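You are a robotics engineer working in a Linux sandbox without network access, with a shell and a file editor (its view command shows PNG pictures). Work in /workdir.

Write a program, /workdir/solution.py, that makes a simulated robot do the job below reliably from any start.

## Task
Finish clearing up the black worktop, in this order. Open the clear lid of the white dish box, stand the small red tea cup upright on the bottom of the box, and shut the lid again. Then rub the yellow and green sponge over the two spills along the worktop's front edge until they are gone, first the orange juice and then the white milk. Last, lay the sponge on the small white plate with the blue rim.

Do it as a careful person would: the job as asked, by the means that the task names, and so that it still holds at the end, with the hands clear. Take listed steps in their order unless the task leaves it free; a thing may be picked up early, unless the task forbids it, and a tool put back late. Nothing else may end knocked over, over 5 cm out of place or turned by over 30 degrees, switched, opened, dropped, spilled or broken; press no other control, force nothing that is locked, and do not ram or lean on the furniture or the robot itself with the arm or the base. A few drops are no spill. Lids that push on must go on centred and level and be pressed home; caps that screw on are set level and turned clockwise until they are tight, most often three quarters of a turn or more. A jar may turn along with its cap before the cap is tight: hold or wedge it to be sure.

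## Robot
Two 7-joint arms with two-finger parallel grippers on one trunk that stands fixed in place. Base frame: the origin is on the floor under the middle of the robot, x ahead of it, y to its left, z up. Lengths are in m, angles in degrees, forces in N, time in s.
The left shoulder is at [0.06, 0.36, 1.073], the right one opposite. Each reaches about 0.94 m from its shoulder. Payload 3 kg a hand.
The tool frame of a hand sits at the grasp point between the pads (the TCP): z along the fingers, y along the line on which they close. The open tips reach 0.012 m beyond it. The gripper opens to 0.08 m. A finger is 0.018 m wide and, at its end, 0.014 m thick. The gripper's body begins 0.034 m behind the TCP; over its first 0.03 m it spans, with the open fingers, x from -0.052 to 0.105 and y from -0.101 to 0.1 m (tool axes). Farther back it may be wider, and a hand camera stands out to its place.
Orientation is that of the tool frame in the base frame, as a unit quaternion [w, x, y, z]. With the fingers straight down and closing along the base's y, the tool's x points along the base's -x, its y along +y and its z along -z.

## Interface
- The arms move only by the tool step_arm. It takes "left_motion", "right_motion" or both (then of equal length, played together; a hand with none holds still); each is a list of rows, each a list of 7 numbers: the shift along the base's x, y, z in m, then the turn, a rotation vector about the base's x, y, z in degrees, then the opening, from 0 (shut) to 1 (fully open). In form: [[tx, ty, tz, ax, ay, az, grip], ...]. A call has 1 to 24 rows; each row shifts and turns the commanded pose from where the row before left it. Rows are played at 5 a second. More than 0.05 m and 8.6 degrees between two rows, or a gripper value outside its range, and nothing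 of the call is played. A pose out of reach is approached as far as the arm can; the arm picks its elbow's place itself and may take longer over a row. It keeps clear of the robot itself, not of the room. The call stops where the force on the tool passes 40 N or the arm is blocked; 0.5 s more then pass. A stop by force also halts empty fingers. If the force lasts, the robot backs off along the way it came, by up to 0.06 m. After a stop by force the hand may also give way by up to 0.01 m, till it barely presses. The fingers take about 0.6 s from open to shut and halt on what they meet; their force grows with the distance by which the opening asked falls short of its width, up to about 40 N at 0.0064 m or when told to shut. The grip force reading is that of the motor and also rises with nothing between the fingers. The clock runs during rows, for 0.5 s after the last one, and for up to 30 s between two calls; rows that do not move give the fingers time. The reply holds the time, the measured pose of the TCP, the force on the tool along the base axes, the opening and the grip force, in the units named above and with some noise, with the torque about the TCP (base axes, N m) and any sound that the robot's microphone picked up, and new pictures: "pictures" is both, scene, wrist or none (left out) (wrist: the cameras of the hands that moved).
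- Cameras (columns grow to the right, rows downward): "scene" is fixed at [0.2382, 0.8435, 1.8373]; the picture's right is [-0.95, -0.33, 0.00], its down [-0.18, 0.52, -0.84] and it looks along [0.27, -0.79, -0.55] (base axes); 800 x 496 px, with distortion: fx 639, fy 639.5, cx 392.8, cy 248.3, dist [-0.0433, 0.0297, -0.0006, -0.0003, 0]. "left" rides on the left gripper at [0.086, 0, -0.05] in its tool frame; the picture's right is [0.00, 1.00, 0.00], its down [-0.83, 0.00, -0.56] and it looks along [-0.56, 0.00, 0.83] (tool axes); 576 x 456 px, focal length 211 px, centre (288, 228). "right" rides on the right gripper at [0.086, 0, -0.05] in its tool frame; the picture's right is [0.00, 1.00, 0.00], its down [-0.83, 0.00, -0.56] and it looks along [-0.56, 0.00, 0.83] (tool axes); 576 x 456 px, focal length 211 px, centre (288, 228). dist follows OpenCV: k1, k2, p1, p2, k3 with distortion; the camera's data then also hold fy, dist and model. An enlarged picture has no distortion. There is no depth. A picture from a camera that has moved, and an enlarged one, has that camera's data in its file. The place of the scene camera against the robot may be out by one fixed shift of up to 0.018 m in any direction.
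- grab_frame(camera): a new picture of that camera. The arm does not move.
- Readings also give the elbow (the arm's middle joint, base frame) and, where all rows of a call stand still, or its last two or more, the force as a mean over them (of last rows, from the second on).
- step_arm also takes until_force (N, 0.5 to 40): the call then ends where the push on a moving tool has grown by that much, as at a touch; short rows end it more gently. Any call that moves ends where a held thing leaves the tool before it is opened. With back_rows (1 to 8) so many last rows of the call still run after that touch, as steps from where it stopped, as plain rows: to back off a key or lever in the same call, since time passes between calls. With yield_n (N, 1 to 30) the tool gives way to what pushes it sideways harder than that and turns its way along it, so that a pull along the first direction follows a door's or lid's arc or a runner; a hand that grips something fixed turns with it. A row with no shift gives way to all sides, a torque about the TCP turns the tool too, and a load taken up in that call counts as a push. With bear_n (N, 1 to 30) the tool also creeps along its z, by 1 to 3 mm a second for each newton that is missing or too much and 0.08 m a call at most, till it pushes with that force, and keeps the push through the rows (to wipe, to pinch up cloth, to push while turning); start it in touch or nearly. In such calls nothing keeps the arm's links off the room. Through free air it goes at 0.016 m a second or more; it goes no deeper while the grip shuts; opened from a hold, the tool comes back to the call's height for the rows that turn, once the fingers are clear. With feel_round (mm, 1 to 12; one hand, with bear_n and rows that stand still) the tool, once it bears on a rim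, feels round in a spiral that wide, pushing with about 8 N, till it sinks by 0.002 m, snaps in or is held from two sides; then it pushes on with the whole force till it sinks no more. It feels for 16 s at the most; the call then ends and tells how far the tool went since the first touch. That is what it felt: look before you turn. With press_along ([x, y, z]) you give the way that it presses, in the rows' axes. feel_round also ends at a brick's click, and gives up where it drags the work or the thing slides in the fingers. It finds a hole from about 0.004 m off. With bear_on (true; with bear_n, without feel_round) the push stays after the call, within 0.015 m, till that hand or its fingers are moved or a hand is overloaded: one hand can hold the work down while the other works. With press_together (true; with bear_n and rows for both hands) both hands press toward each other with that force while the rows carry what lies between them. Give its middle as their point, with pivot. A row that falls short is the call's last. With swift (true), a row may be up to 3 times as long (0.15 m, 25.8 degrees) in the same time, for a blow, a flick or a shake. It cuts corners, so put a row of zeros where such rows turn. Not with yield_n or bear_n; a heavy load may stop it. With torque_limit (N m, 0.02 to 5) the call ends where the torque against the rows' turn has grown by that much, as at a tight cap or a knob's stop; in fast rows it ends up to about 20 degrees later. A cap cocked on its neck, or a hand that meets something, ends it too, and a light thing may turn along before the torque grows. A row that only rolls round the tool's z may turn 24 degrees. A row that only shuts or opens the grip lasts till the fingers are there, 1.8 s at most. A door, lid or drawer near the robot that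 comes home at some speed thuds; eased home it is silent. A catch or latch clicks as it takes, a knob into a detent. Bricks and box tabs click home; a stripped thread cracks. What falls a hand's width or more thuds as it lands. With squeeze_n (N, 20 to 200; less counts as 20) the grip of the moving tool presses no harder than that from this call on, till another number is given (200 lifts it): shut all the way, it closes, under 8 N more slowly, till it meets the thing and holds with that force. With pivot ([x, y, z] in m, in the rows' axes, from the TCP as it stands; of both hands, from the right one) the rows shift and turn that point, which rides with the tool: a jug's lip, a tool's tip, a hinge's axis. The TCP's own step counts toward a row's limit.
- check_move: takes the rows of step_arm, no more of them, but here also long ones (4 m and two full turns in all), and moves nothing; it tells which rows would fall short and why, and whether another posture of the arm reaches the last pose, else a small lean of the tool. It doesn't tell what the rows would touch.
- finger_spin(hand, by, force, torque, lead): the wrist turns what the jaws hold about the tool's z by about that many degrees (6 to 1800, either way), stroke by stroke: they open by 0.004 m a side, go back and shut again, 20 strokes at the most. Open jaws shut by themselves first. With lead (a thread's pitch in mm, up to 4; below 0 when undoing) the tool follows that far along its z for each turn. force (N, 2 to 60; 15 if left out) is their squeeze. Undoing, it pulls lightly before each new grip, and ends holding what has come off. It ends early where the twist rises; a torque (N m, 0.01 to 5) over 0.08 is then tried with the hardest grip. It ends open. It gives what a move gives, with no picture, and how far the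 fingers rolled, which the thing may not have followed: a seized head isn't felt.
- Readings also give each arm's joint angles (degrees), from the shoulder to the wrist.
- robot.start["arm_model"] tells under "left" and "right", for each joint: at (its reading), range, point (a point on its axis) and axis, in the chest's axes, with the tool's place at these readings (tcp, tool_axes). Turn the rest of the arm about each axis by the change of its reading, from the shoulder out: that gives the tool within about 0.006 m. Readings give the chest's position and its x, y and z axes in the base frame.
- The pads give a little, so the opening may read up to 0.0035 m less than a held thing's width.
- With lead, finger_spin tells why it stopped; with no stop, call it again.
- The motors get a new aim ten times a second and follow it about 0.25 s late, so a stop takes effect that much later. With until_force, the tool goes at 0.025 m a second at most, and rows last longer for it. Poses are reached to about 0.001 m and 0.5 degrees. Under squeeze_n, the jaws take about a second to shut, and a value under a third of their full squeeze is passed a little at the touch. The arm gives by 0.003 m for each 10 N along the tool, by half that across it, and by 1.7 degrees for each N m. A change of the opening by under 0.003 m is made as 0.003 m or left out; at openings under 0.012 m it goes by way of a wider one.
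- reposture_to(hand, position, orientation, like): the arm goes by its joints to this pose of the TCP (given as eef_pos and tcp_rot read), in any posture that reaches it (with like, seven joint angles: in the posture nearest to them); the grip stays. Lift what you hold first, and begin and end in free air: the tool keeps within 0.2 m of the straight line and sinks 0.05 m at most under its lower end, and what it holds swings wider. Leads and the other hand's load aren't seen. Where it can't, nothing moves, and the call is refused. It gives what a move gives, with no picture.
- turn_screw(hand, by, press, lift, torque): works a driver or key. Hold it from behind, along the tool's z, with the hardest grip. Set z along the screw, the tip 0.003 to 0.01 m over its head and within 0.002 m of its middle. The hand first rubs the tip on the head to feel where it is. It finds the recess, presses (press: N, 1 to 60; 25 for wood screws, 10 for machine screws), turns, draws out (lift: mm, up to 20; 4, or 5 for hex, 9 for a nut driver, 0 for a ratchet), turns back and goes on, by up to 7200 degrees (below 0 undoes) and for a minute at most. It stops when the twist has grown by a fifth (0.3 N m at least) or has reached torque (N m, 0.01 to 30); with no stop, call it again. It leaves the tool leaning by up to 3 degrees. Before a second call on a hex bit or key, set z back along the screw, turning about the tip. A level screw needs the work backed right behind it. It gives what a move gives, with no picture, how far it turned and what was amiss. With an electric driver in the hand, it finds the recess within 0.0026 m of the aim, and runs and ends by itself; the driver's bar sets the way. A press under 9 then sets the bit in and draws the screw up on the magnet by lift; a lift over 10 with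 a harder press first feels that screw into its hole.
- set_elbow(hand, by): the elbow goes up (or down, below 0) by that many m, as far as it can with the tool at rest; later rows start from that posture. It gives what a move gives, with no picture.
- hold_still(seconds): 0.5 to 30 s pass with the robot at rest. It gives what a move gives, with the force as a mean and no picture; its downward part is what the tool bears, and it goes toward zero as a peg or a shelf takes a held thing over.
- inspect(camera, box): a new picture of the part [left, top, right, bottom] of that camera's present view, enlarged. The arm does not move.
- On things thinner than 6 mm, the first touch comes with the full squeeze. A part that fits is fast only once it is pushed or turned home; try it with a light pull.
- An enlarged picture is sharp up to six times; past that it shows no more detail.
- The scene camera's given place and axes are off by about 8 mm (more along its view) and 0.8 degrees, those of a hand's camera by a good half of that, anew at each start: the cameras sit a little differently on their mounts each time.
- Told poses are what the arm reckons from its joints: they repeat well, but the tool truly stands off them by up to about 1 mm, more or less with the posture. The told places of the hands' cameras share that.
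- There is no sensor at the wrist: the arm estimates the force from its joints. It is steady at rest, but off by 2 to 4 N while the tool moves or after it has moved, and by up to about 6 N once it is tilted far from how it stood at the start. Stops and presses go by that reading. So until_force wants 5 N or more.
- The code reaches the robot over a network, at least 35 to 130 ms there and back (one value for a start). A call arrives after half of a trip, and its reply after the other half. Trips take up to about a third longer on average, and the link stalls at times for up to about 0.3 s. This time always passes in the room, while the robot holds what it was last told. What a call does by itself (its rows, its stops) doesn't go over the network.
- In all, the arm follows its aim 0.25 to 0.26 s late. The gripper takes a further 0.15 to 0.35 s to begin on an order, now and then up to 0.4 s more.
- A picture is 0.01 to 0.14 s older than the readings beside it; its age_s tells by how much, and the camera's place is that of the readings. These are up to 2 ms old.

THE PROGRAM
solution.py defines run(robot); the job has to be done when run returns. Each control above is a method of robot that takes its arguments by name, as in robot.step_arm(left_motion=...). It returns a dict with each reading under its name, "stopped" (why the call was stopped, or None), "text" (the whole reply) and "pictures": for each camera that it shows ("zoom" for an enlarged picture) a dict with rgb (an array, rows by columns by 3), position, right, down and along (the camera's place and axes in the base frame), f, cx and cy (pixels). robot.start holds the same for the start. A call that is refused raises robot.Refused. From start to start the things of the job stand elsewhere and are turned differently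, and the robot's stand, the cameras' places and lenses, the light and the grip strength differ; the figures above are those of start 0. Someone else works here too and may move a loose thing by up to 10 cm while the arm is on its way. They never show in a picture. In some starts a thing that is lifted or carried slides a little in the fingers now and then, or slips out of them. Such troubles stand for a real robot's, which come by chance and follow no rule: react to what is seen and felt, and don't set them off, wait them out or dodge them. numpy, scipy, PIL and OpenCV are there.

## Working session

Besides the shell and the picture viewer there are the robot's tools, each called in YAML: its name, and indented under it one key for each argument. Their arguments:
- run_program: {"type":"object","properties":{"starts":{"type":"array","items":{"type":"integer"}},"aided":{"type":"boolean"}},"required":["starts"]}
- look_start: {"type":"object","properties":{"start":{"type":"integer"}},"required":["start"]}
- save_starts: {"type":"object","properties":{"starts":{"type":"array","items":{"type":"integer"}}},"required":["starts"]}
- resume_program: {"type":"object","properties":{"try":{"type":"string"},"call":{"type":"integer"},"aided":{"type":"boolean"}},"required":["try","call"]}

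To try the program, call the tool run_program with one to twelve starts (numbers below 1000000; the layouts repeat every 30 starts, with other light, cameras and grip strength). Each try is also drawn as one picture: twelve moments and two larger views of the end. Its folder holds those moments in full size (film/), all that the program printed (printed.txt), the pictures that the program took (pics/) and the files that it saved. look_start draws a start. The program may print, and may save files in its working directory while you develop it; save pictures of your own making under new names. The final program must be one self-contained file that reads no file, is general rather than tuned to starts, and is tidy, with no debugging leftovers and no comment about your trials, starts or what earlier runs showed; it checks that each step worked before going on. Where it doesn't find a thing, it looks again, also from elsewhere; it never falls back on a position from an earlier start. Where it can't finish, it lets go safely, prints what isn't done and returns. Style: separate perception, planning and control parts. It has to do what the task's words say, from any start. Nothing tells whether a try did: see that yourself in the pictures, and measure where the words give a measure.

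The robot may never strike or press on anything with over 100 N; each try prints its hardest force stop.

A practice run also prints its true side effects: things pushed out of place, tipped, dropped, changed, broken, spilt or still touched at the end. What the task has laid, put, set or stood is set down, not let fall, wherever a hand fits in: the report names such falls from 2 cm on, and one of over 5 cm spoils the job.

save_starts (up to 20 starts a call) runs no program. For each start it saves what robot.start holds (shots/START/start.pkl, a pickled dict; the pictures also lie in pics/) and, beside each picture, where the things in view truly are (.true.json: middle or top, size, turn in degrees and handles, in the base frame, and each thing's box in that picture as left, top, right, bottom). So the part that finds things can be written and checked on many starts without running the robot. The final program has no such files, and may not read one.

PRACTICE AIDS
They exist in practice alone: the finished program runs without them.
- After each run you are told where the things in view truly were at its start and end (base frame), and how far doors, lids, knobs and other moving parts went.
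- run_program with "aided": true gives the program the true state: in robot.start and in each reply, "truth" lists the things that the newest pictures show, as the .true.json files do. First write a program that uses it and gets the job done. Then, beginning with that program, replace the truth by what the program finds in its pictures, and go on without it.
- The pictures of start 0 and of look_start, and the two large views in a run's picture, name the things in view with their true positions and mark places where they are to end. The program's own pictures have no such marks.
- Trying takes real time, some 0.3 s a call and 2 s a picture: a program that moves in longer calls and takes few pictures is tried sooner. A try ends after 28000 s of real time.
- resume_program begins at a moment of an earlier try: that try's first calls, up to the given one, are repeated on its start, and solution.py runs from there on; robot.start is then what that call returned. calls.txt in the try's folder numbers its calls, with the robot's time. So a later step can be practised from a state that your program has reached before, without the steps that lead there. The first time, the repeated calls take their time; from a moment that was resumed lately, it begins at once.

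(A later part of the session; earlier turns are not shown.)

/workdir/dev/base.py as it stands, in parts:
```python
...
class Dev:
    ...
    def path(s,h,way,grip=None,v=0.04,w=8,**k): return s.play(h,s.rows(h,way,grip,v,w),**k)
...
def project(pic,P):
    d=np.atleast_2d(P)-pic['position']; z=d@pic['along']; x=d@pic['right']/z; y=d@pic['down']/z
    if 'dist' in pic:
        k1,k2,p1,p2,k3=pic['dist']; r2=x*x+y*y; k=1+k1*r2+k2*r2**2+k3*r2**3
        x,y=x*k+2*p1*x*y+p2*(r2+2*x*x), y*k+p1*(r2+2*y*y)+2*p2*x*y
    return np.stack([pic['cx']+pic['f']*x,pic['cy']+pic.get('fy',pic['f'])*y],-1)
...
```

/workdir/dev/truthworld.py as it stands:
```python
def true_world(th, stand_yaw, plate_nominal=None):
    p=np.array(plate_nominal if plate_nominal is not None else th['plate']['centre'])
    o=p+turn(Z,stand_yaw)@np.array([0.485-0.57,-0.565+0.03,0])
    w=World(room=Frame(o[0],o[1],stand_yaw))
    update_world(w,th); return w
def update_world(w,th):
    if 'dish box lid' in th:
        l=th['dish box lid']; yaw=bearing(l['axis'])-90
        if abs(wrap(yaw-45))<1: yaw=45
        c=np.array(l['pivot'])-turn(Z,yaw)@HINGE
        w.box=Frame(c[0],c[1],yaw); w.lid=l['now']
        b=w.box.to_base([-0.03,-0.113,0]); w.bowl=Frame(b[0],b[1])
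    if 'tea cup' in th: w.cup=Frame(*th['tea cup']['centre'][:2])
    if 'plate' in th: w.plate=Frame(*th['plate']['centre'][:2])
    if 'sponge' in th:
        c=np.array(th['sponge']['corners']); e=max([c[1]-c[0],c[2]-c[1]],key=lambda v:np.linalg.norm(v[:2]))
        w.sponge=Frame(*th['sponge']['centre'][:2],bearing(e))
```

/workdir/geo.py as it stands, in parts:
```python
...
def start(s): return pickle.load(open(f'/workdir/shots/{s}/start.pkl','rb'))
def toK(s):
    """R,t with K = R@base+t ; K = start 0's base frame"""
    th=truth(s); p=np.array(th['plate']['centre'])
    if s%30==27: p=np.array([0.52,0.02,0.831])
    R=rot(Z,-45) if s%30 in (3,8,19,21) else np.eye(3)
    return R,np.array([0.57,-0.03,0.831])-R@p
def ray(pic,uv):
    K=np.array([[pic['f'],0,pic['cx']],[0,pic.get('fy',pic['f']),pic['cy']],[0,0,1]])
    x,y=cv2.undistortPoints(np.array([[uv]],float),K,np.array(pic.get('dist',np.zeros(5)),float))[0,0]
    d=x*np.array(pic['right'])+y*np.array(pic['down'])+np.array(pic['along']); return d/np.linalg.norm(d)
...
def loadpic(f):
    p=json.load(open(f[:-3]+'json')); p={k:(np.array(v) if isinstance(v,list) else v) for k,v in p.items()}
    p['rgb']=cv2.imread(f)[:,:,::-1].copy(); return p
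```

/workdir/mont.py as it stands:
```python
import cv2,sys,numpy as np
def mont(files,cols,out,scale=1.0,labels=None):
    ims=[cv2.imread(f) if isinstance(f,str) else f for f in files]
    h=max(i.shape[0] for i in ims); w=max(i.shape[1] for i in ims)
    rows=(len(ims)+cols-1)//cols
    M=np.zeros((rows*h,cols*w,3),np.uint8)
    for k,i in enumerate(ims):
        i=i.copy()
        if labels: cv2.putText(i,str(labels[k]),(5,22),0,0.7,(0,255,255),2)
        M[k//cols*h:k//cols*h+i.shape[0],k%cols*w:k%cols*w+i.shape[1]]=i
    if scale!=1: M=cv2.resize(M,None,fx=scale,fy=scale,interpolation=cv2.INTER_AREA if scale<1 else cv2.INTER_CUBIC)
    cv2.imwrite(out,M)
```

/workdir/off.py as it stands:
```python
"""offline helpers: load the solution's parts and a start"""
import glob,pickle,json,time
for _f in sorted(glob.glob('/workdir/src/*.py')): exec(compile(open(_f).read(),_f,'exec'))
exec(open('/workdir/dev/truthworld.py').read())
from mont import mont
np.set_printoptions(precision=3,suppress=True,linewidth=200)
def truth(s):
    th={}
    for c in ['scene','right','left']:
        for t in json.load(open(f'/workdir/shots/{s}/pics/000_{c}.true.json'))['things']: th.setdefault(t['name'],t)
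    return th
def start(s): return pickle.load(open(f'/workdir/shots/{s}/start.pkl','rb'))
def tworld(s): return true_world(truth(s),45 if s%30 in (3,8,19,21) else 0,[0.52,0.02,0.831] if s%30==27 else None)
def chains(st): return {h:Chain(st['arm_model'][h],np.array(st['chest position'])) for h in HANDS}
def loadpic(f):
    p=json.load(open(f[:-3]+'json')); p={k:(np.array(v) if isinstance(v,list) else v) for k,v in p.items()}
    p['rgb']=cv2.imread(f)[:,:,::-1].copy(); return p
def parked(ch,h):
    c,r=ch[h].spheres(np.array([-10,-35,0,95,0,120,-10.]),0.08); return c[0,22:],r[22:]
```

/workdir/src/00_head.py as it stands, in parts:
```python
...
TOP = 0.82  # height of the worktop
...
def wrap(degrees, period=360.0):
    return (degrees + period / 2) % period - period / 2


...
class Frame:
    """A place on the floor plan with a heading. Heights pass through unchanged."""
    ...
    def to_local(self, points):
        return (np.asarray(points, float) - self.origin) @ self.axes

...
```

```bash
cd /workdir && cat src/00_head.py src/20_planning.py; cat dev/base.py
```

```text
"""Clear the worktop: tea cup into the dish box, wipe up two spills, sponge onto the plate.

Parts: geometry and the model of the kitchen, perception, planning, control, and the job itself.
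Lengths are in m and angles in degrees; places are in the robot's base frame unless said otherwise.
"""
import itertools
from dataclasses import dataclass, field, replace

import cv2
import numpy as np
from scipy import ndimage, optimize
from scipy.spatial.transform import Rotation

# ======================================================================================
# Geometry and the model of the kitchen
# ======================================================================================

X, Y, Z = np.eye(3)
HANDS = ("left", "right")
FINGERS_DOWN = np.diag([-1.0, 1.0, -1.0])
MAX_OPENING = 0.08
CAMERA_PLACE = np.array([0.086, 0.0, -0.05])  # in the tool frame
CAMERA_LEAN = 34.3                            # of its view from the tool's z

TOP = 0.82  # height of the worktop
# Fixed furniture as (x range, y range, z range) in the room frame: its origin is on the floor under
# the inner corner of the worktop, x points at the wall behind the box and y runs along the front edge.
WALL_X = 0.615
FURNITURE = {
    "worktop": ((0.0, 0.7), (-0.7, 2.0), (0.0, TOP)),
    "sink top": ((-2.0, 0.0), (-0.7, 0.0), (0.0, TOP)),
    "wall": ((WALL_X, 1.0), (-0.7, 2.0), (0.0, 2.5)),
    "wall cupboard": ((0.285, 0.7), (-0.7, 0.49), (1.505, 2.5)),
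    "cooker hood": ((0.105, 0.7), (0.63, 1.6), (1.54, 2.5)),
    "dish cupboard": ((0.31, 0.7), (-0.7, -0.015), (TOP, 1.37)),
    "hob": ((0.11, 0.56), (0.70, 1.5), (TOP, 0.95)),
    "glassware": ((0.08, 0.31), (-0.7, -0.24), (TOP, 1.2)),
    "tap": ((-1.2, -0.1), (-0.7, -0.3), (TOP, 1.3)),
}

# The dish box in its own frame: origin on the floor under its middle, x from the lid's tab to the hinge.
BOX_FLOOR = TOP + 0.005
BOX_FOOT = np.array([0.133, 0.195])    # half sizes of the bottom
BOX_MOUTH = np.array([0.150, 0.210])   # half sizes under the rim
RIM_HALF = np.array([0.166, 0.228])
RIM_Z, RIM_BAR = 0.989, 0.016
HINGE = np.array([0.150, 0.0, RIM_Z])
LID_HEIGHT, LID_TAPER = 0.138, 0.017
TAB_MIDDLE = np.array([-0.165, 0.0, 1.009])
TAB_HALF = np.array([0.0125, 0.045, 0.004])
BOWL_RADIUS, BOWL_TOP = 0.088, 0.905

CUP_RADIUS, CUP_FOOT, CUP_HEIGHT = 0.030, 0.016, 0.045
SPONGE_HALF = np.array([0.045, 0.030, 0.015])
PLATE_RADIUS, PLATE_TOP, PLATE_FLOOR = 0.075, 0.842, 0.829


def unit(v):
    return v / np.linalg.norm(v)


def turn(axis, degrees):
    """Rotation matrix about an axis."""
    return Rotation.from_rotvec(unit(np.asarray(axis, float)) * np.radians(degrees)).as_matrix()


def turn_between(start, end):
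    """Rotation vector, in degrees, that takes one orientation to another."""
    return np.degrees(Rotation.from_matrix(end @ start.T).as_rotvec())


def wrap(degrees, period=360.0):
    return (degrees + period / 2) % period - period / 2


def bearing(v):
    return float(np.degrees(np.arctan2(v[1], v[0])))


def at_height(point, z):
    return np.array([point[0], point[1], z], float)


def hand_axes(yaw, pitch=0.0, roll=0.0):
    """Tool orientation: fingers lean from straight down toward the bearing `yaw`, then roll about themselves."""
    return turn(Z, yaw) @ turn(Y, -pitch) @ FINGERS_DOWN @ turn(Z, roll)


@dataclass(frozen=True)
class Frame:
    """A place on the floor plan with a heading. Heights pass through unchanged."""
    x: float
    y: float
    yaw: float = 0.0

    @property
    def origin(self):
        return np.array([self.x, self.y, 0.0])

    @property
    def axes(self):
        return turn(Z, self.yaw)

    def to_base(self, points):
        return np.asarray(points, float) @ self.axes.T + self.origin

    def to_local(self, points):
        return (np.asarray(points, float) - self.origin) @ self.axes

    def moved(self, shift, by=0.0):
        return Frame(self.x + shift[0], self.y + shift[1], self.yaw + by)

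    def distance(self, other):
        return float(np.hypot(self.x - other.x, self.y - other.y))


def on_lid(points, angle):
    """Where points of the shut lid (box frame) lie when it is open by an angle."""
    return (np.asarray(points, float) - HINGE) @ turn(Y, angle).T + HINGE


@dataclass
class World:
    """What is known of the kitchen. A loose thing is None while it is in a hand or not found."""
    room: Frame = None
    box: Frame = None
    lid: float = 0.0
    bowl: Frame = None
    cup: Frame = None
    sponge: Frame = None
    plate: Frame = None
    spills: dict = field(default_factory=dict)  # name -> points on the worktop


class Failure(Exception):
    """A step could not be done."""


# ======================================================================================
# Planning: the arm's kinematics, room to move, and the search for paths
# ======================================================================================

def _hand_spheres():
    """Spheres (x, y, z, radius) that cover the gripper's body, its camera and the wrist, in the tool frame."""
    spheres = [(x, y, -0.044, 0.008) for x in (-0.014, 0.014) for y in np.linspace(-0.095, 0.095, 9)]
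    spheres += [(0.0, y, z, r) for y in np.linspace(-0.081, 0.081, 6) for z, r in ((-0.060, 0.022), (-0.086, 0.024))]
    spheres += [(0.0, y, -0.128, 0.022) for y in (-0.072, -0.05, 0.055, 0.084)]
    spheres += [(-0.041, y, z, 0.013) for y in (-0.012, 0.012) for z in (-0.058, -0.075)]
    spheres += [(0.092, 0.0, -0.067, 0.022), (0.058, 0.0, -0.087, 0.009)]
    spheres += [(0.0, 0.0, z, 0.046) for z in (-0.135, -0.17, -0.21, -0.25)]
    return np.array(spheres)


HAND_SPHERES = _hand_spheres()
FINGER_SPHERES = np.array([(0.0, 0.007, 0.002, 0.009), (0.0, 0.014, -0.020, 0.011)])
HAND_MARGIN, ARM_MARGIN = 0.004, 0.010


class Chain:
    """Kinematics of one arm, for many postures at once (rows of seven joint angles)."""

    def __init__(self, model, chest):
        self.zero = np.array(model["at"], float)
        self.low, self.high = np.array(model["range"], float).T
        self.points = np.array(model["point"]) + chest
        self.axes = np.array([unit(np.array(a)) for a in model["axis"]])
        self.tcp = np.array(model["tcp"]) + chest
        self.tool = Rotation.from_matrix(np.array(model["tool_axes"]).T).as_matrix()
        self.cross = np.array([np.cross(np.eye(3), a) for a in self.axes])
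        self.shoulder = self.points[0]

    def forward(self, q):
        """Joint places, joint axes, TCP and tool axes."""
        angle = np.radians(np.atleast_2d(q) - self.zero)
        rot, shift = np.eye(3)[None], np.zeros((len(angle), 3))
        places, axes = np.empty((2, len(angle), 7, 3))
        for i, (point, k) in enumerate(zip(self.points, self.cross)):
            places[:, i], axes[:, i] = rot @ point + shift, rot @ self.axes[i]
            a = angle[:, i, None, None]
            rot = rot @ (np.eye(3) + np.sin(a) * k + (1 - np.cos(a)) * (k @ k))
            shift = places[:, i] - rot @ point
        return places, axes, rot @ self.tcp + shift, rot @ self.tool

    def pose(self, q):
        _, _, tcp, tool = self.forward(q)
        return tcp[0], tool[0]

    def approach(self, q, place, axes, steps, damping=1e-5):
        """Least joint motion toward a pose, as the arm itself moves. Gives the postures and what is left over."""
        q = np.array(q, float)
        for step in range(steps + 1):
            joints, hinges, tcp, tool = self.forward(q)
            twist = Rotation.from_matrix(axes @ tool.transpose(0, 2, 1)).as_rotvec()
            error = np.concatenate([place - tcp, twist], 1)
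            if step == steps:
                return q, np.linalg.norm(error * [1, 1, 1, 0.1, 0.1, 0.1], axis=1)
            jac = np.concatenate([np.cross(hinges, tcp[:, None] - joints), hinges], 2)
            gram = jac.transpose(0, 2, 1) @ jac + damping * np.eye(6)
            move = np.degrees(jac @ np.linalg.solve(gram, error[..., None]))[..., 0]
            move /= np.maximum(1.0, np.abs(move).max(1, keepdims=True) / 35.0)
            q = np.clip(q + move, self.low, self.high)

    def seeds(self, place, axes):
        """Postures with the elbow at several places, from which to solve for poses: (poses, seeds, 7)."""
        sense = np.sign(self.axes[0, 2])
        facing = np.degrees(np.arctan2(*(place - self.shoulder)[:, 1::-1].T)) * sense
        swings = [(0, 0, 0), (35, -20, -35), (-35, -20, 35), (35, 25, -35), (-35, 25, 35), (70, -45, -75),
                  (-70, -45, 75), (70, 45, -75), (-70, 45, 75)]
        q = np.tile([0.0, 0.0, 0.0, 110.0, 0.0, 55.0, 0.0], (len(place), len(swings), 1))
        q[..., :3] = swings
        q[..., 0] += facing[:, None]
        _, hinges, _, tool = self.forward(q.reshape(-1, 7))
        wanted = np.repeat(axes, len(swings), 0)
        sine = sum(np.einsum("ni,ni->n", np.cross(tool[..., k], wanted[..., k]), hinges[:, 6]) for k in (0, 1))
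        cosine = sum(np.einsum("ni,ni->n", tool[..., k], wanted[..., k]) for k in (0, 1))
        middle = (self.low[6] + self.high[6]) / 2
        q[..., 6] = (wrap(np.degrees(np.arctan2(sine, cosine)) - middle) + middle).reshape(q.shape[:2])
        return np.clip(q, self.low + 5, self.high - 5)

    def strain(self, q):
        """0 for an easy posture, 1 or more where a joint is too near its end or the arm too straight."""
        room = np.minimum(q - self.low, self.high - q)
        easy = np.array([38.0, 22.0, 38.0, 12.0, 38.0, 18.0, 38.0])
        least = np.array([18.0, 6.0, 18.0, 4.0, 18.0, 4.0, 10.0])
        stretched = (52.0 - q[:, 3]) / 16.0
        return np.maximum(((easy - room) / (easy - least)).max(1), stretched).clip(0)

    def spheres(self, q, opening=MAX_OPENING):
        """Centres (postures, spheres, 3) and radii, in the order fingers, hand, arm."""
        joints, hinges, tcp, tool = self.forward(q)
        finger = FINGER_SPHERES + [0, opening / 2, 0, 0]
        local = np.concatenate([finger, finger * [1, -1, 1, 1], HAND_SPHERES])
        shoulder, upper, elbow, wrist = joints[:, 0], joints[:, 2], joints[:, 3], joints[:, 4]
        along = hinges[:, 4] * np.sign(np.einsum("ni,ni->n", hinges[:, 4], wrist - elbow))[:, None]
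        side = hinges[:, 5]
        arm = [(wrist + side * s, 0.057) for s in (0.0, 0.04, 0.07)]
        arm += [((wrist + tcp - 0.207 * tool[..., 2]) / 2, 0.05)]
        arm += [(wrist - along * a + side * s, r) for a, s, r in (
            (0.06, 0.09, 0.034), (0.10, 0.085, 0.032), (0.14, 0.075, 0.032), (0.18, 0.045, 0.05),
            (0.22, 0.0, 0.06), (0.27, 0.0, 0.06), (0.32, 0.0, 0.06))]
        arm += [(elbow + hinges[:, 3] * s, 0.06) for s in (-0.06, 0.0, 0.06)]
        arm += [(shoulder + (upper - shoulder) * t, 0.063) for t in (0.8, 0.6, 0.4)]
        centres = np.concatenate([tcp[:, None] + local[:, :3] @ tool.transpose(0, 2, 1),
                                  np.stack([c for c, _ in arm], 1)], 1)
        return centres, np.concatenate([local[:, 3], [r for _, r in arm]])


FINGERS = slice(0, 2 * len(FINGER_SPHERES))
HAND = slice(0, FINGERS.stop + len(HAND_SPHERES))
ARM = slice(HAND.stop, None)


def slab(frame, middle, half, lean=np.eye(3)):
    """A block (middle, axes, half sizes) that is given in a frame."""
    return frame.to_base(middle), frame.axes @ lean, np.asarray(half, float)


def sloping_walls(low_half, low_z, high_half, high_z, thickness):
    """The four walls of a tub or a dome as (middle, half sizes, lean)."""
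    for axis, sign in itertools.product((0, 1), (-1, 1)):
        spread = high_half[axis] - low_half[axis]
        middle, half = (low_z + high_z) / 2 * Z, np.full(3, np.hypot(high_z - low_z, spread) / 2)
        middle[axis] = sign * ((low_half[axis] + high_half[axis]) / 2 - thickness / 2)
        half[axis], half[1 - axis] = thickness / 2, (low_half[1 - axis] + high_half[1 - axis]) / 2
        yield middle, half, turn((Y, -X)[axis], sign * np.degrees(np.arctan2(spread, high_z - low_z)))


def solids(world):
    """The kitchen as lists of blocks by name, and of upright drums (middle, radius, half height) by name."""
    blocks = {name: [slab(world.room, np.mean(span, 1), np.ptp(span, axis=1) / 2)] for name, span in FURNITURE.items()}
    box = world.box
    blocks["box"] = [slab(box, *wall) for wall in sloping_walls(BOX_FOOT, TOP, BOX_MOUTH, RIM_Z, 0.005)]
    blocks["rim"] = [slab(box, *wall) for wall in sloping_walls(RIM_HALF, RIM_Z - RIM_BAR, RIM_HALF, RIM_Z, 0.014)]
    crown, crown_z = BOX_MOUTH - LID_TAPER, RIM_Z + LID_HEIGHT
    panes = list(sloping_walls(BOX_MOUTH, RIM_Z, crown, crown_z, 0.004))
    panes += [((crown_z - 0.002) * Z, (*crown, 0.002), np.eye(3)), (TAB_MIDDLE, TAB_HALF, np.eye(3))]
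    blocks["lid"] = [slab(box, on_lid(middle, world.lid), half, turn(Y, world.lid) @ lean)
                     for middle, half, lean in panes]
    if world.sponge:
        blocks["sponge"] = [slab(world.sponge, (TOP + SPONGE_HALF[2]) * Z, SPONGE_HALF)]
    drums = {}
    for name, radius, top in (("cup", CUP_RADIUS, TOP + CUP_HEIGHT + 0.005), ("plate", PLATE_RADIUS, PLATE_TOP),
                              ("bowl", BOWL_RADIUS, BOWL_TOP)):
        thing = getattr(world, name)
        if thing:
            drums[name] = (at_height(thing.origin, (TOP + top) / 2), radius, (top - TOP) / 2)
    return blocks, drums


class Space:
    """Room to move: the kitchen, the other arm, and what the fingers hold and may touch."""

    def __init__(self, world, other_arm, opening=MAX_OPENING, touch=(), load=None):
        blocks, self.drums = solids(world)
        self.other_arm, self.opening, self.touch = other_arm, opening, touch
        self.load = np.zeros((0, 4)) if load is None else load
        names, parts = zip(*[(name, part) for name in blocks for part in blocks[name]])
        self.touchable = np.array([name in touch for name in names])
        self.axes = np.concatenate([axes for _, axes, _ in parts], 1).astype(np.float32)
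        self.offset = np.concatenate([middle @ axes for middle, axes, _ in parts]).astype(np.float32)
        self.half = np.concatenate([half for _, _, half in parts]).astype(np.float32)

    def distance(self, points, touching=False):
        """Distance from points (..., 3) to the nearest thing."""
        flat = points.reshape(-1, 3).astype(np.float32)
        out = np.abs(flat @ self.axes - self.offset) - self.half
        x, y, z = out[:, 0::3], out[:, 1::3], out[:, 2::3]
        gap = np.sqrt(x.clip(0) ** 2 + y.clip(0) ** 2 + z.clip(0) ** 2) + np.maximum(np.maximum(x, y), z).clip(max=0)
        gap = (gap[:, ~self.touchable] if touching else gap).min(1)
        for name, (middle, radius, half) in self.drums.items():
            if not (touching and name in self.touch):
                side = np.hypot(flat[:, 0] - middle[0], flat[:, 1] - middle[1]) - radius
                over = np.abs(flat[:, 2] - middle[2]) - half
                gap = np.minimum(gap, np.hypot(side.clip(0), over.clip(0)) + np.maximum(side, over).clip(max=0))
        return gap.reshape(points.shape[:-1])

    def clearance(self, chain, q):
        """For each posture, the room that is left beyond the safety margins; below 0 it is too tight."""
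        centres, radii = chain.spheres(q, self.opening)
        body = slice(FINGERS.stop, None)
        margin = np.full(len(radii), HAND_MARGIN)
        margin[ARM] = ARM_MARGIN
        room = (self.distance(centres[:, body]) - (radii + margin)[body]).min(1)
        tips, tip_radii = centres[:, FINGERS], radii[FINGERS]
        if len(self.load):
            _, _, tcp, tool = chain.forward(q)
            tips = np.concatenate([tips, tcp[:, None] + self.load[:, :3] @ tool.transpose(0, 2, 1)], 1)
            tip_radii = np.concatenate([tip_radii, self.load[:, 3]])
        room = np.minimum(room, (self.distance(tips, touching=True) - tip_radii).min(1) - HAND_MARGIN / 2)
        return np.minimum(room, self._from_robot(chain, centres, radii))

    def _from_robot(self, chain, centres, radii):
        def gap(a, a_radii, b, b_radii):
            squares = (a ** 2).sum(2)[..., None] + (b ** 2).sum(-1)[..., None, :] - 2 * a @ np.swapaxes(b, -1, -2)
            return (np.sqrt(squares.clip(0)) - a_radii[:, None] - b_radii).min((1, 2))

        near = slice(FINGERS.stop + 18, HAND.stop + 4)
        column = chain.shoulder + np.array([0.03, -0.05, -0.13, -0.21, -0.29])[:, None] * Z
        room = gap(centres[:, near.start:], radii[near.start:], *self.other_arm) - 0.035
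        room = np.minimum(room, gap(centres[:, near], radii[near], column, np.array([0.115, 0.1, 0.075, 0.075, 0.1])))
        room = np.minimum(room, gap(centres[:, near], radii[near], centres[:, -3:], radii[-3:]))
        camera = slice(near.start, HAND.stop - 4)
        forearm = slice(HAND.stop + 4, HAND.stop + 11)
        return np.minimum(room, gap(centres[:, camera], radii[camera], centres[:, forearm], radii[forearm]))


@dataclass
class Option:
    """One way to do a step: tool poses (place, axes) to pass through, and how little it is liked."""
    poses: list
    cost: float = 0.0
    note: object = None
    posture: np.ndarray = None    # where the arm is to start it from
    final: np.ndarray = None      # and where it ends up
    clearance: float = 0.0


def best_options(chain, options, spaces, now, reposture=True, least=0.0, count=4):
    """The best options that the arm can follow, best first.

    spaces[i] is the room on the way to pose i. With `reposture` the arm may take any posture for the first
    pose, else it goes there straight from the posture `now`.
    """
    if not options:
        return []
    places = np.array([[place for place, _ in o.poses] for o in options])
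    axes = np.array([[tool for _, tool in o.poses] for o in options])
    if reposture:
        seeds = np.concatenate([chain.seeds(places[:, 0], axes[:, 0]), np.tile(now, (len(options), 1, 1))], 1)
        which = np.repeat(np.arange(len(options)), seeds.shape[1])
        q, error = chain.approach(seeds.reshape(-1, 7), places[which, 0], axes[which, 0], 14, damping=1e-3)
        ok = (error < 0.002) & (chain.strain(q) < 1)
        q, which = q[ok], which[ok]
        _, distinct = np.unique(np.c_[which, np.round(q[:, [0, 2, 4]] / 14)], axis=0, return_index=True)
        q, which = q[distinct], which[distinct]
        places, axes = (np.concatenate([a[:, :1], a], 1) for a in (places, axes))
    else:
        which, q = np.arange(len(options)), np.tile(now, (len(options), 1))
        places, axes = (np.concatenate([np.repeat(a[None, None], len(options), 0), b], 1)
                        for a, b in zip(chain.pose(now), (places, axes)))
    first, room, strain = q.copy(), np.full(len(q), np.inf), np.zeros(len(q))
    for leg, space in enumerate(spaces):
        shift = places[:, leg + 1] - places[:, leg]
        twist = Rotation.from_matrix(axes[:, leg + 1] @ axes[:, leg].transpose(0, 2, 1)).as_rotvec()
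        steps = int(np.ceil(max(np.linalg.norm(shift, axis=1).max() / 0.03,
                                np.linalg.norm(twist, axis=1).max() / 0.2, 0.5)))
        for t in np.arange(1, steps + 1) / steps:
            if not len(q):
                return []
            tool = Rotation.from_rotvec(twist * t).as_matrix() @ axes[:, leg]
            after, error = chain.approach(q, (places[:, leg] + shift * t)[which], tool[which], 2)
            strain = np.maximum(strain, np.maximum(chain.strain(after), (np.abs(after - q).max(1) - 15) / 15))
            ok = (error < 0.003) & (strain < 1)
            if ok.any():
                room[ok] = np.minimum(room[ok], space.clearance(chain, after[ok]))
            ok &= room >= least
            q, which, first, room, strain = after[ok], which[ok], first[ok], room[ok], strain[ok]
    cost = (np.array([o.cost for o in options])[which] + 3 * (1 - room.clip(max=0.02) / 0.02) ** 2 + 2 * strain ** 2
            + np.abs(first - now).sum(1) / 400 + (np.abs(first[:, [0, 2, 4]]).max(1) / 130) ** 2 / 2)
    return [replace(options[which[i]], posture=first[i], final=q[i], clearance=float(room[i]), cost=float(cost[i]))
            for i in np.argsort(cost)[:count]]


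def joint_route(chain, space, start, goal, rng):
    """Postures that lead from one posture to another on straight lines in joint space, or None."""
    ends = space.clearance(chain, np.array([start, goal]))

    def room(a, b):
        """How far each of the lines a -> b stays above the room it needs; less is needed near the two ends."""
        a, b = np.broadcast_arrays(np.atleast_2d(a), np.atleast_2d(b))
        t = np.linspace(0, 1, int(np.abs(b - a).max() / 4) + 2)[:, None, None]
        q = (a + (b - a) * t).reshape(-1, 7)
        need = np.min([np.full(len(q), 0.02)] + [end - 0.001 + np.abs(q - posture).max(1) * 0.0008
                                                 for end, posture in zip(ends, (start, goal))], 0)
        return (space.clearance(chain, q) - need).reshape(len(t), -1).min(0)

    if room(start, goal)[0] >= 0:
        return [goal]
    trees = [[[start]], [[goal]]]
    for spread in (12, 20, 30, 30, 40, 40, 50, 50):
        vias = start + (goal - start) * rng.uniform(0, 1, (150, 1)) + rng.normal(0, spread, (150, 7))
        vias = vias[chain.strain(vias) < 1]
        vias = vias[space.clearance(chain, vias) > 0.03][:30] if len(vias) else vias
        if not len(vias):
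            continue
        reached = []
        for tree in trees:
            routes = [min(tree, key=lambda r: np.abs(r[-1] - via).sum() + 40 * len(r)) for via in vias]
            free = room(np.array([r[-1] for r in routes]), vias) >= 0
            reached.append([r + [via] if ok else None for r, via, ok in zip(routes, vias, free)])
            tree += [r for r in reached[-1] if r]
        whole = [a[1:] + b[-2::-1] for a, b in zip(*reached) if a and b]
        if whole:
            return min(whole, key=lambda r: np.abs(np.diff([start] + r, axis=0)).max(1).sum())
    return None

import numpy as np, cv2, time, pickle, os, sys
from scipy.spatial.transform import Rotation as Rot

def quat_to_mat(q): return Rot.from_quat([q[1], q[2], q[3], q[0]]).as_matrix()
def mat_to_quat(R):
    q = Rot.from_matrix(R).as_quat(); return [float(q[3]), float(q[0]), float(q[1]), float(q[2])]
def rot(axis, deg): 
    a=np.asarray(axis,float); return Rot.from_rotvec(a/np.linalg.norm(a)*np.radians(deg)).as_matrix()
X,Y,Z=np.eye(3)
DOWN=np.diag([-1.,1,-1])
class Dev:
    def __init__(s, robot):
        s.r=robot; s.last=robot.start; s.grip={h:min(1,robot.start[h+'_gripper_width']/0.08) for h in ('left','right')}
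        s.truth={}
        s.note(robot.start)
    def note(s,r):
        if 'left_eef_pos' in r or 'right_eef_pos' in r: s.last={**s.last,**r}
        t=r.get('truth')
        if t:
            if isinstance(t,dict): t=t.get('things',t)
            for x in t: s.truth[x['name']]=x
        return r
    def pos(s,h): return np.array(s.last[h+'_eef_pos'])
    def R(s,h): return quat_to_mat(s.last[h+'_tcp_rot'])
    def rows(s,h,way,grip=None,v=0.04,w=8):
        p,R=s.pos(h),s.R(h); out=[]
        g=s.grip[h] if grip is None else grip
        for p1,R1 in way:
            p1=np.asarray(p1,float); R1=R if R1 is None else R1
            rv=np.degrees(Rot.from_matrix(R1@R.T).as_rotvec())
            n=max(1,int(np.ceil(max(np.linalg.norm(p1-p)/v,np.linalg.norm(rv)/w))))
            out+=[[*map(float,(p1-p)/n),*map(float,rv/n),float(g)]]*n
            p,R=p1,R1
        return out
    def play(s,h,rows,pictures=None,**k):
        for i in range(0,len(rows),24):
            kk=dict(k)
            if pictures and i+24>=len(rows): kk['pictures']=pictures
            r=s.note(s.r.step_arm(**{h+'_motion':rows[i:i+24]},**kk))
            s.grip[h]=rows[min(len(rows),i+24)-1][6]
            if r['stopped']: print('STOP',r['stopped']); break
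        return r
    def go(s,h,p,R=None,grip=None,v=0.04,w=8,**k): return s.play(h,s.rows(h,[(p,R)],grip,v,w),**k)
    def path(s,h,way,grip=None,v=0.04,w=8,**k): return s.play(h,s.rows(h,way,grip,v,w),**k)
    def setgrip(s,h,g,**k): return s.play(h,[[0,0,0,0,0,0,float(g)]]*2,**k)
    def show(s,h,tag=''):
        l=s.last; lid=s.truth.get('dish box lid',{})
        print(tag,'t',l['time'],h,l[h+'_eef_pos'],'F',l[h+'_force'],'w',l[h+'_gripper_width'],'gf',l[h+'_gripper_force'],'q',l[h+'_joint angles'],'lid',lid.get('now'),lid.get('pivot'))
def project(pic,P):
    d=np.atleast_2d(P)-pic['position']; z=d@pic['along']; x=d@pic['right']/z; y=d@pic['down']/z
    if 'dist' in pic:
        k1,k2,p1,p2,k3=pic['dist']; r2=x*x+y*y; k=1+k1*r2+k2*r2**2+k3*r2**3
        x,y=x*k+2*p1*x*y+p2*(r2+2*x*x), y*k+p1*(r2+2*y*y)+2*p2*x*y
    return np.stack([pic['cx']+pic['f']*x,pic['cy']+pic.get('fy',pic['f'])*y],-1)
CAM_OFF=np.array([0.086,0,-0.05])
def cam_pose(eye,target,heading=None):
    """tool pose that puts the hand camera at eye looking at target; picture right level"""
    a=np.asarray(target,float)-eye; a/=np.linalg.norm(a)
    if heading is None: heading=np.degrees(np.arctan2(a[1],a[0]))
    fwd=rot(Z,heading)@X
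    pitch=np.degrees(np.arctan2(a@fwd,-a[2]))-34.3
    R=rot(Z,heading)@rot(Y,-pitch)@DOWN
    return np.asarray(eye)-R@CAM_OFF,R
def zoom_at(d,h,P,half):
    pic=d.r.grab_frame(camera=h)['pictures'][h]
    u,v=project(pic,P)[0]
    return d.r.inspect(camera=h,box=[int(max(0,u-half*1.263)),int(max(0,v-half)),int(min(576,u+half*1.263)),int(min(456,v+half))])
```

View /workdir/start0/pics/000_scene.png

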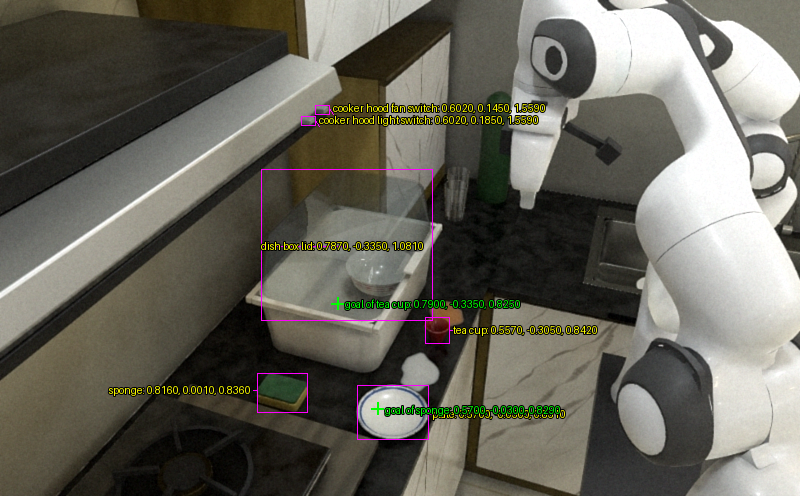

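View /workdir/shots/0/pics/000_right.png

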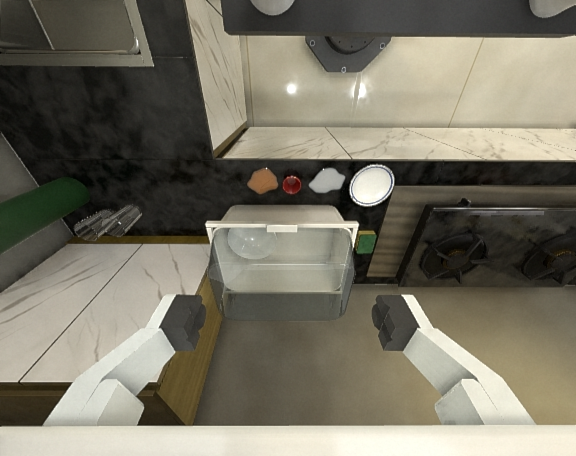

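```bash
cd /workdir && ls runs/010_start20/pics | head -40; cat runs/010_start20/printed.txt | head -60; python3 -c "
from mont import *
mont(['runs/010_start20/pics/009_right.png','runs/010_start20/pics/011_right.png'],2,'v/a.png',1.5)
"
```

```text
000_left.json
000_left.png
000_right.json
000_right.png
000_scene.json
000_scene.png
009_right.json
009_right.png
011_right.json
011_right.png
017_right.json
017_right.png
019_right.json
019_right.png
(0, 12, 0) [  33.   57.   -0.   52.    5.   82. -160.] 0.006848667681217193
{'name': 'sponge', 'centre': [0.675, 0.053, 0.836], 'corners': [[0.725, 0.033, 0.823], [0.713, 0.091, 0.823], [0.625, 0.073, 0.849], [0.637, 0.015, 0.823]], 'top_z': 0.852}
[0.675 0.053 0.84 ]
time: 12.8
left_eef_pos: [0.3216, 0.4056, 1.4357]
left_tcp_rot: [0.0, 0.001, 1.0, 0.002]
left_force: [0.1, -0.9, 0.4]
left_torque: [0.06, 0.06, 0.12]
left_gripper_width: 0.08
left_gripper_force: 0.1
left_joint angles: [-9.4, -34.9, -0.1, 94.9, -0.3, 120.0, -9.8]
left_elbow: [-0.051, 0.342, 1.3791]
right_eef_pos: [0.6754, 0.0532, 0.8484]
right_tcp_rot: [0.004, 0.989, 0.105, -0.102]
right_force: [-5.2, -4.8, 15.6]
right_torque: [0.77, 0.14, 0.23]
right_gripper_width: 0.0794
right_gripper_force: 0.0
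right_joint angles: [32.1, 58.9, 1.0, 57.7, 4.0, 74.1, -160.9]
right_elbow: [0.324, -0.1921, 1.1651]
right joints allow a turn about the tool's z of: [290.0, -50.0]
chest position: [-0.0003, -0.0001, 1.0731]
chest axes: [[1.0, -0.0001, 0.0005], [0.0001, 1.0, 0.0001], [-0.0005, -0.0001, 1.0]]
at t 12.8 right [0.6754 0.0532 0.8484] F [-5.2 -4.8 15.6] w 0.0794 q [  32.   59.    1.   58.    4.   74. -161.] lid -0.0 box [ 0.74  -0.285  0.   ]
{'name': 'sponge', 'centre': [0.675, 0.053, 0.836], 'corners': [[0.725, 0.033, 0.823], [0.713, 0.091, 0.823], [0.625, 0.073, 0.849], [0.637, 0.015, 0.823]], 'top_z': 0.852}
0.06 0.0602 1.5
0.055 0.055 3.0
0.05 0.0496 4.3
0.045 0.0454 5.5
{'name': 'sponge', 'centre': [0.674, 0.059, 0.837], 'corners': [[0.723, 0.038, 0.824], [0.71, 0.098, 0.824], [0.625, 0.08, 0.824], [0.638, 0.02, 0.824]], 'top_z': 0.853}
None
lifted t 20.2 right [0.6812 0.0537 0.9084] F [ 0.3 -0.6 -1.2] w 0.0454 q [  32.   57.    1.   52.    3.   82. -159.] lid -0.0 box [ 0.74  -0.285  0.   ]
{'name': 'sponge', 'centre': [0.68, 0.054, 0.894], 'corners': [[0.729, 0.031, 0.882], [0.718, 0.092, 0.906], [0.631, 0.075, 0.881], [0.644, 0.014, 0.883]], 'top_z': 0.913}
Traceback (most recent call last):
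  File "solution.py", line 729, in run
    a.go([(K(0.62,0.02,0.93),o.poses[0][1]),(K(0.53,-0.05,0.93),R),(K(0.53,-0.40,0.93),R)]); s.show(a,'over')
    ~~~~^^^^^^^^^^^^^^^^^^^^^^^^^^^^^^^^^^^^^^^^^^^^^^^^^^^^^^^^^^^^^^^^^^^^^^^^^^^^^^^^^^^
  File "solution.py", line 618, in go
    raise Failure(f"the {self.name} hand did not arrive: {stopped or 'it fell short'}")
<run_path>.Failure: the right hand did not arrive: it fell short
```

View /workdir/v/a.png

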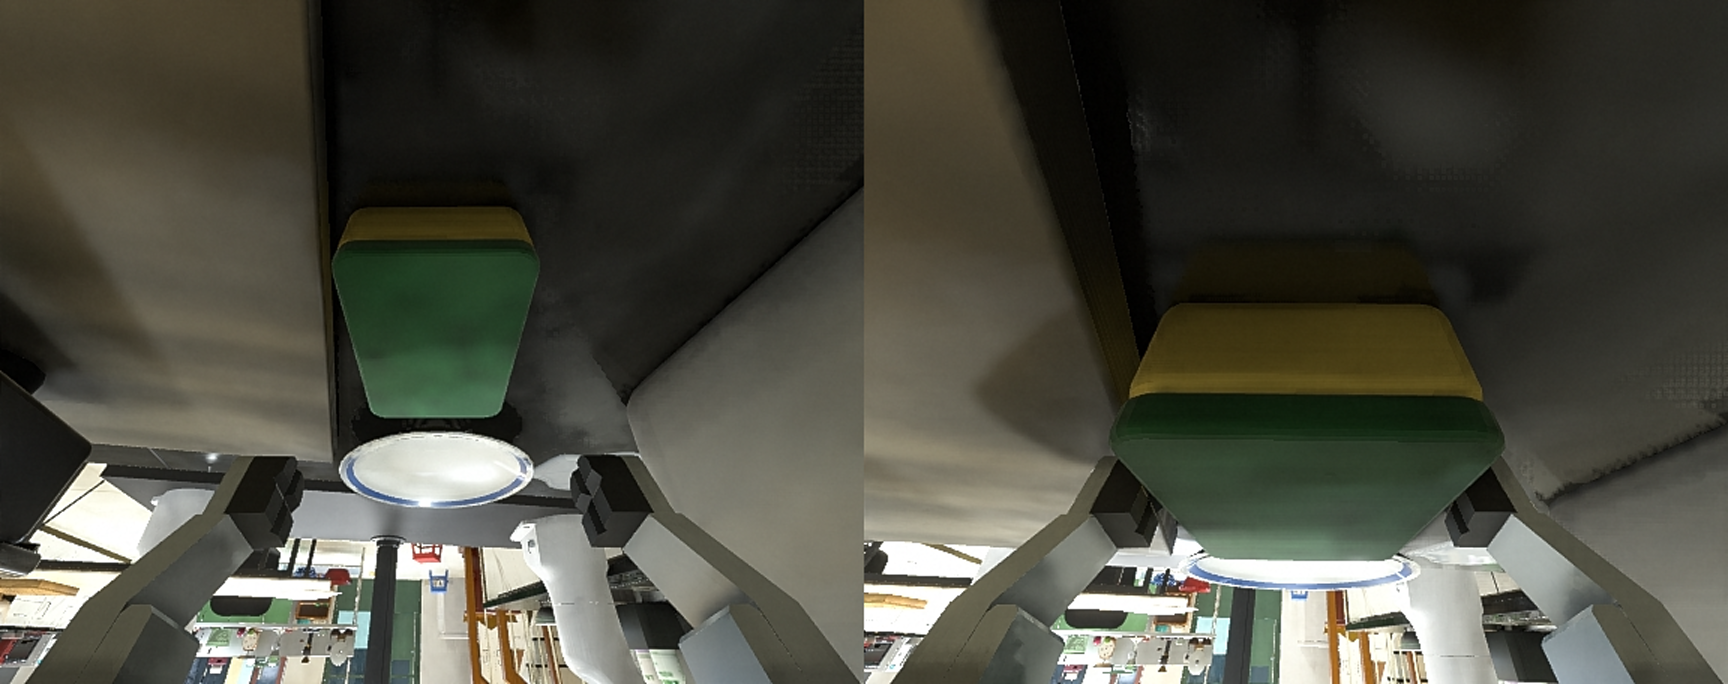

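```bash
cd /workdir && cat > /tmp/b.py <<'E'
import sys; sys.path.insert(0,'/workdir')
from geo import *
np.set_printoptions(precision=3,suppress=True)
R,t=toK(20)
def pl(f,uv,z):
    p=loadpic(f); o=R@p['position']+t; d=R@ray(p,uv); return o+d*(z-o[2])/d[2]
a='runs/010_start20/pics/009_right.png'; b='runs/010_start20/pics/011_right.png'
for z in (0.83,0.835,0.84,0.845):
    A=[pl(a,(308/1.5,2/1.5),z),pl(a,(322/1.5,300/1.5),z),pl(a,(329/1.5,455/1.5),z)]
    B=[pl(b,((985-864)/1.5,2/1.5),z),pl(b,((1125-864)/1.5,400/1.5),z)]
    print(z,np.array(A)[:,:2].ravel(),'|',np.array(B)[:,:2].ravel())
print([pl(b,((1058-864)/1.5,2/1.5),0.82),pl(b,((1140-864)/1.5,355/1.5),0.82)])
E
python3 /tmp/b.py
python3 - <<'E'
import sys; sys.path.insert(0,'/workdir')
from geo import *
from mont import mont
ims=[]
for s,c in ((0,'left'),(20,'left'),(5,'left'),(3,'left')):
    st=start(s); p=st['pictures'][c]; R,t=toK(s)
    xs=np.arange(0.45,1.15,0.001); ys=np.arange(-0.15,0.35,0.001)
    G=np.stack(np.meshgrid(xs[::-1],ys[::-1],indexing='ij'),-1); P=np.concatenate([G,np.full(G.shape[:2]+(1,),0.837)],-1).reshape(-1,3)
    uv=project(p,(P-t)@R).reshape(G.shape).astype(np.float32)
    im=cv2.remap(p['rgb'][:,:,::-1].copy(),uv[...,0],uv[...,1],cv2.INTER_CUBIC)
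    for y in (0,0.05,0.1): cv2.line(im,(int((0.35-y)*1000),0),(int((0.35-y)*1000),700),(0,255,255),1)
    for x in (0.5,0.6,0.8,1.0): cv2.line(im,(0,int((1.15-x)*1000)),(500,int((1.15-x)*1000)),(0,255,255),1)
    ims.append(im)
mont(ims,4,'/workdir/v/a.png',0.9)
E
```

```text
0.83 [0.819 0.053 0.727 0.054 0.565 0.056] | [0.812 0.058 0.734 0.056]
0.835 [0.819 0.052 0.732 0.053 0.577 0.054] | [0.812 0.054 0.742 0.053]
0.84 [0.819 0.05  0.736 0.051 0.589 0.053] | [0.813 0.051 0.751 0.049]
0.845 [0.82  0.049 0.74  0.05  0.601 0.051] | [0.813 0.047 0.759 0.046]
[array([0.812, 0.055, 0.82 ]), array([0.742, 0.054, 0.82 ])]
```

View /workdir/v/a.png

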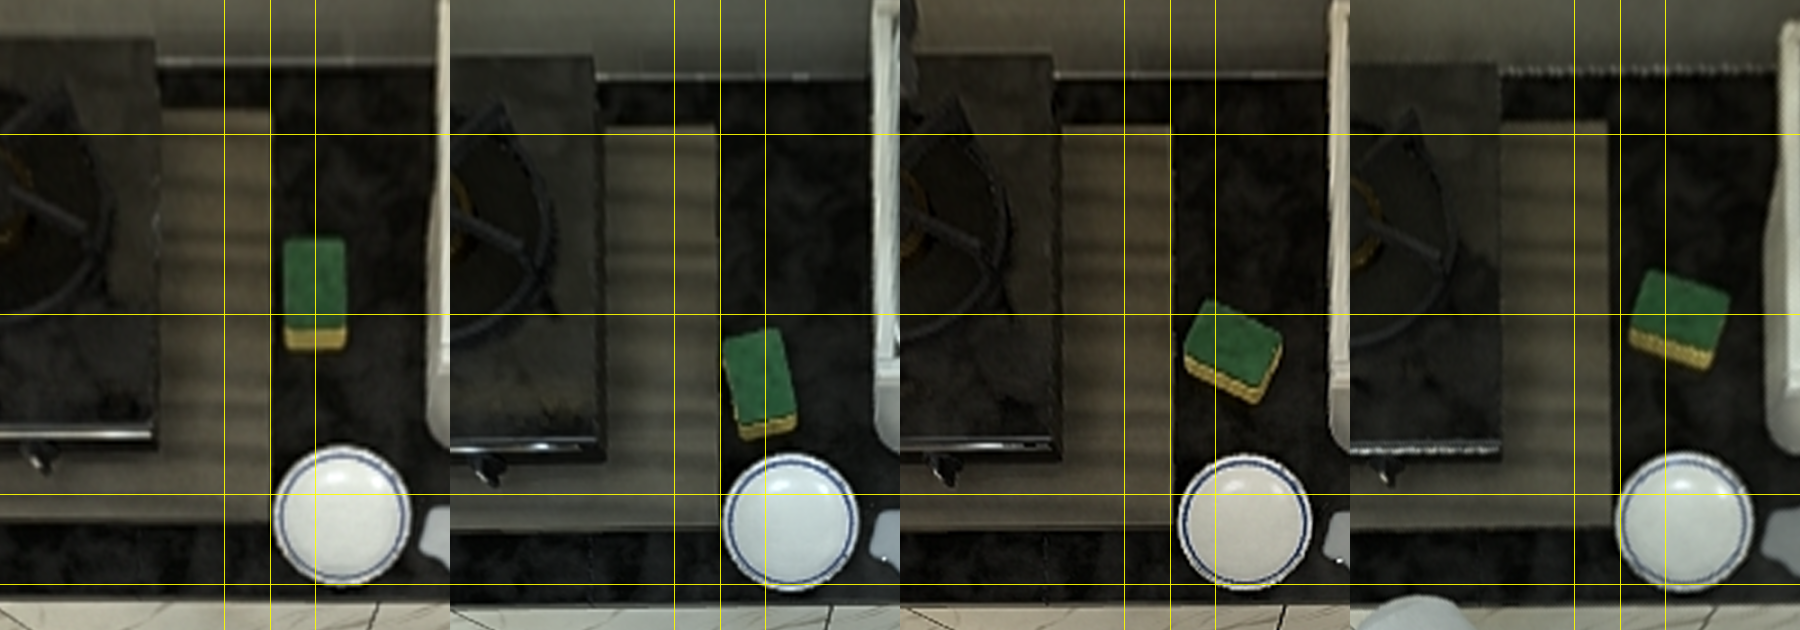

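```bash
cd /workdir && python3 - <<'E'
import re
s=open('src/00_head.py').read()
s=s.replace('''    "hob": ((0.11, 0.56), (0.70, 1.5), (TOP, 0.95)),''','''    "hob board": ((0.078, 0.535), (0.617, 1.5), (TOP, 0.838)),
    "hob": ((0.11, 0.56), (0.715, 1.5), (TOP, 0.95)),''')
open('src/00_head.py','w').write(s)
E
python3 - <<'E'
from off import *
for s in range(30):
    w=tworld(s); r=w.room
    K=lambda f:(r.to_local(f.origin)[:2]+[0.485,-0.565])
    print(s,'robot',K(Frame(0,0)),r.yaw,'sponge',K(w.sponge),round(wrap(w.sponge.yaw-r.yaw,180)),'cup',K(w.cup),'box',K(w.box),round(w.box.yaw-r.yaw),'bowl' if 'noodle bowl' in truth(s) else '')
E
```

```text
0 robot [0. 0.] 0 sponge [0.816 0.001] 1 cup [ 0.557 -0.305] box [ 0.79  -0.335] 0 
1 robot [ 0.1  -0.05] 0 sponge [ 0.787 -0.041] 87 cup [ 0.518 -0.294] box [ 0.79  -0.335] 0 
2 robot [0.1 0. ] 0 sponge [ 0.761 -0.051] -6 cup [ 0.562 -0.306] box [ 0.79  -0.335] 0 
3 robot [ 0.   -0.05] 45 sponge [ 0.796 -0.027] 72 cup [ 0.536 -0.307] box [ 0.79  -0.335] 0 
4 robot [ 0.1  -0.05] 0 sponge [ 0.848 -0.023] -27 cup [ 0.549 -0.29 ] box [ 0.79  -0.335] 0 
5 robot [0.05 0.  ] 0 sponge [ 0.762 -0.017] 63 cup [ 0.576 -0.296] box [ 0.79  -0.335] 0 
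6 robot [ 0.1  -0.05] 0 sponge [ 0.692 -0.007] -90 cup [ 0.549 -0.29 ] box [ 0.79  -0.335] 0 
7 robot [0.1 0. ] 0 sponge [ 0.748 -0.001] 25 cup [ 0.549 -0.29 ] box [ 0.79  -0.335] 0 
8 robot [ 0.   -0.05] 45 sponge [ 0.729 -0.004] -37 cup [ 0.568 -0.274] box [ 0.79  -0.335] 0 
9 robot [ 0.1  -0.05] 0 sponge [ 0.74  -0.005] 1 cup [ 0.562 -0.297] box [ 0.828 -0.335] -183 
10 robot [0. 0.] 0 sponge [ 0.767 -0.033] -45 cup [ 0.515 -0.28 ] box [ 0.79  -0.335] 0 
11 robot [ 0.   -0.05] 0 sponge [ 0.769 -0.009] -69 cup [ 0.581 -0.299] box [ 0.79  -0.335] 0 
12 robot [ 0.05 -0.05] 0 sponge [ 0.876 -0.035] 34 cup [ 0.549 -0.29 ] box [ 0.79  -0.335] 0 
13 robot [ 0.15 -0.05] 0 sponge [ 0.749 -0.01 ] 11 cup [ 0.564 -0.301] box [ 0.79  -0.335] 0 
14 robot [ 0.1  -0.05] 0 sponge [ 0.859 -0.01 ] 1 cup [ 0.549 -0.29 ] box [ 0.79  -0.335] 0 
15 robot [ 0.05 -0.05] 0 sponge [ 0.877 -0.037] 24 cup [ 0.574 -0.298] box [ 0.79  -0.335] 0 
16 robot [ 0.1  -0.05] 0 sponge [ 0.783 -0.036] 21 cup [ 0.521 -0.294] box [ 0.79  -0.335] 0 
17 robot [0. 0.] 0 sponge [ 0.865 -0.026] 72 cup [ 0.549 -0.29 ] box [ 0.79  -0.335] 0 
18 robot [ 0.1  -0.05] 0 sponge [ 0.755 -0.021] 6 cup [ 0.527 -0.283] box [ 0.79  -0.335] 0 
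19 robot [ 0.   -0.05] 45 sponge [ 0.718 -0.009] 67 cup [ 0.53  -0.283] box [ 0.79  -0.335] 0 
20 robot [ 0.05 -0.05] 0 sponge [0.725 0.003] 12 cup [ 0.525 -0.527] box [ 0.79  -0.335] 0 
21 robot [ 0.   -0.05] 45 sponge [ 0.766 -0.029] -25 cup [ 0.521 -0.521] box [ 0.79  -0.335] 0 
22 robot [ 0.15 -0.05] 0 sponge [ 0.816 -0.006] -45 cup [ 0.549 -0.513] box [ 0.79  -0.335] 0 
23 robot [0.05 0.  ] 0 sponge [ 0.847 -0.032] -41 cup [ 0.568 -0.278] box [ 0.79  -0.335] 0 
24 robot [ 0.05 -0.05] 0 sponge [ 0.797 -0.007] 71 cup [ 0.518 -0.297] box [ 0.79  -0.335] 0 
25 robot [ 0.05 -0.05] 0 sponge [ 0.699 -0.011] -90 cup [ 0.549 -0.29 ] box [ 0.919 -0.308] -1 
26 robot [ 0.1  -0.05] 0 sponge [ 0.875 -0.002] 5 cup [ 0.549 -0.29 ] box [ 0.79  -0.335] 0 
27 robot [ 0.05 -0.05] 0 sponge [ 0.813 -0.008] -80 cup [ 0.565 -0.291] box [ 0.79  -0.335] 0 
28 robot [ 0.05 -0.05] 0 sponge [ 0.841 -0.014] -87 cup [ 0.529 -0.509] box [ 0.79  -0.335] 0 
29 robot [ 0.05 -0.05] 0 sponge [ 0.786 -0.02 ] 60 cup [ 0.549 -0.29 ] box [ 0.79  -0.335] 0 
```

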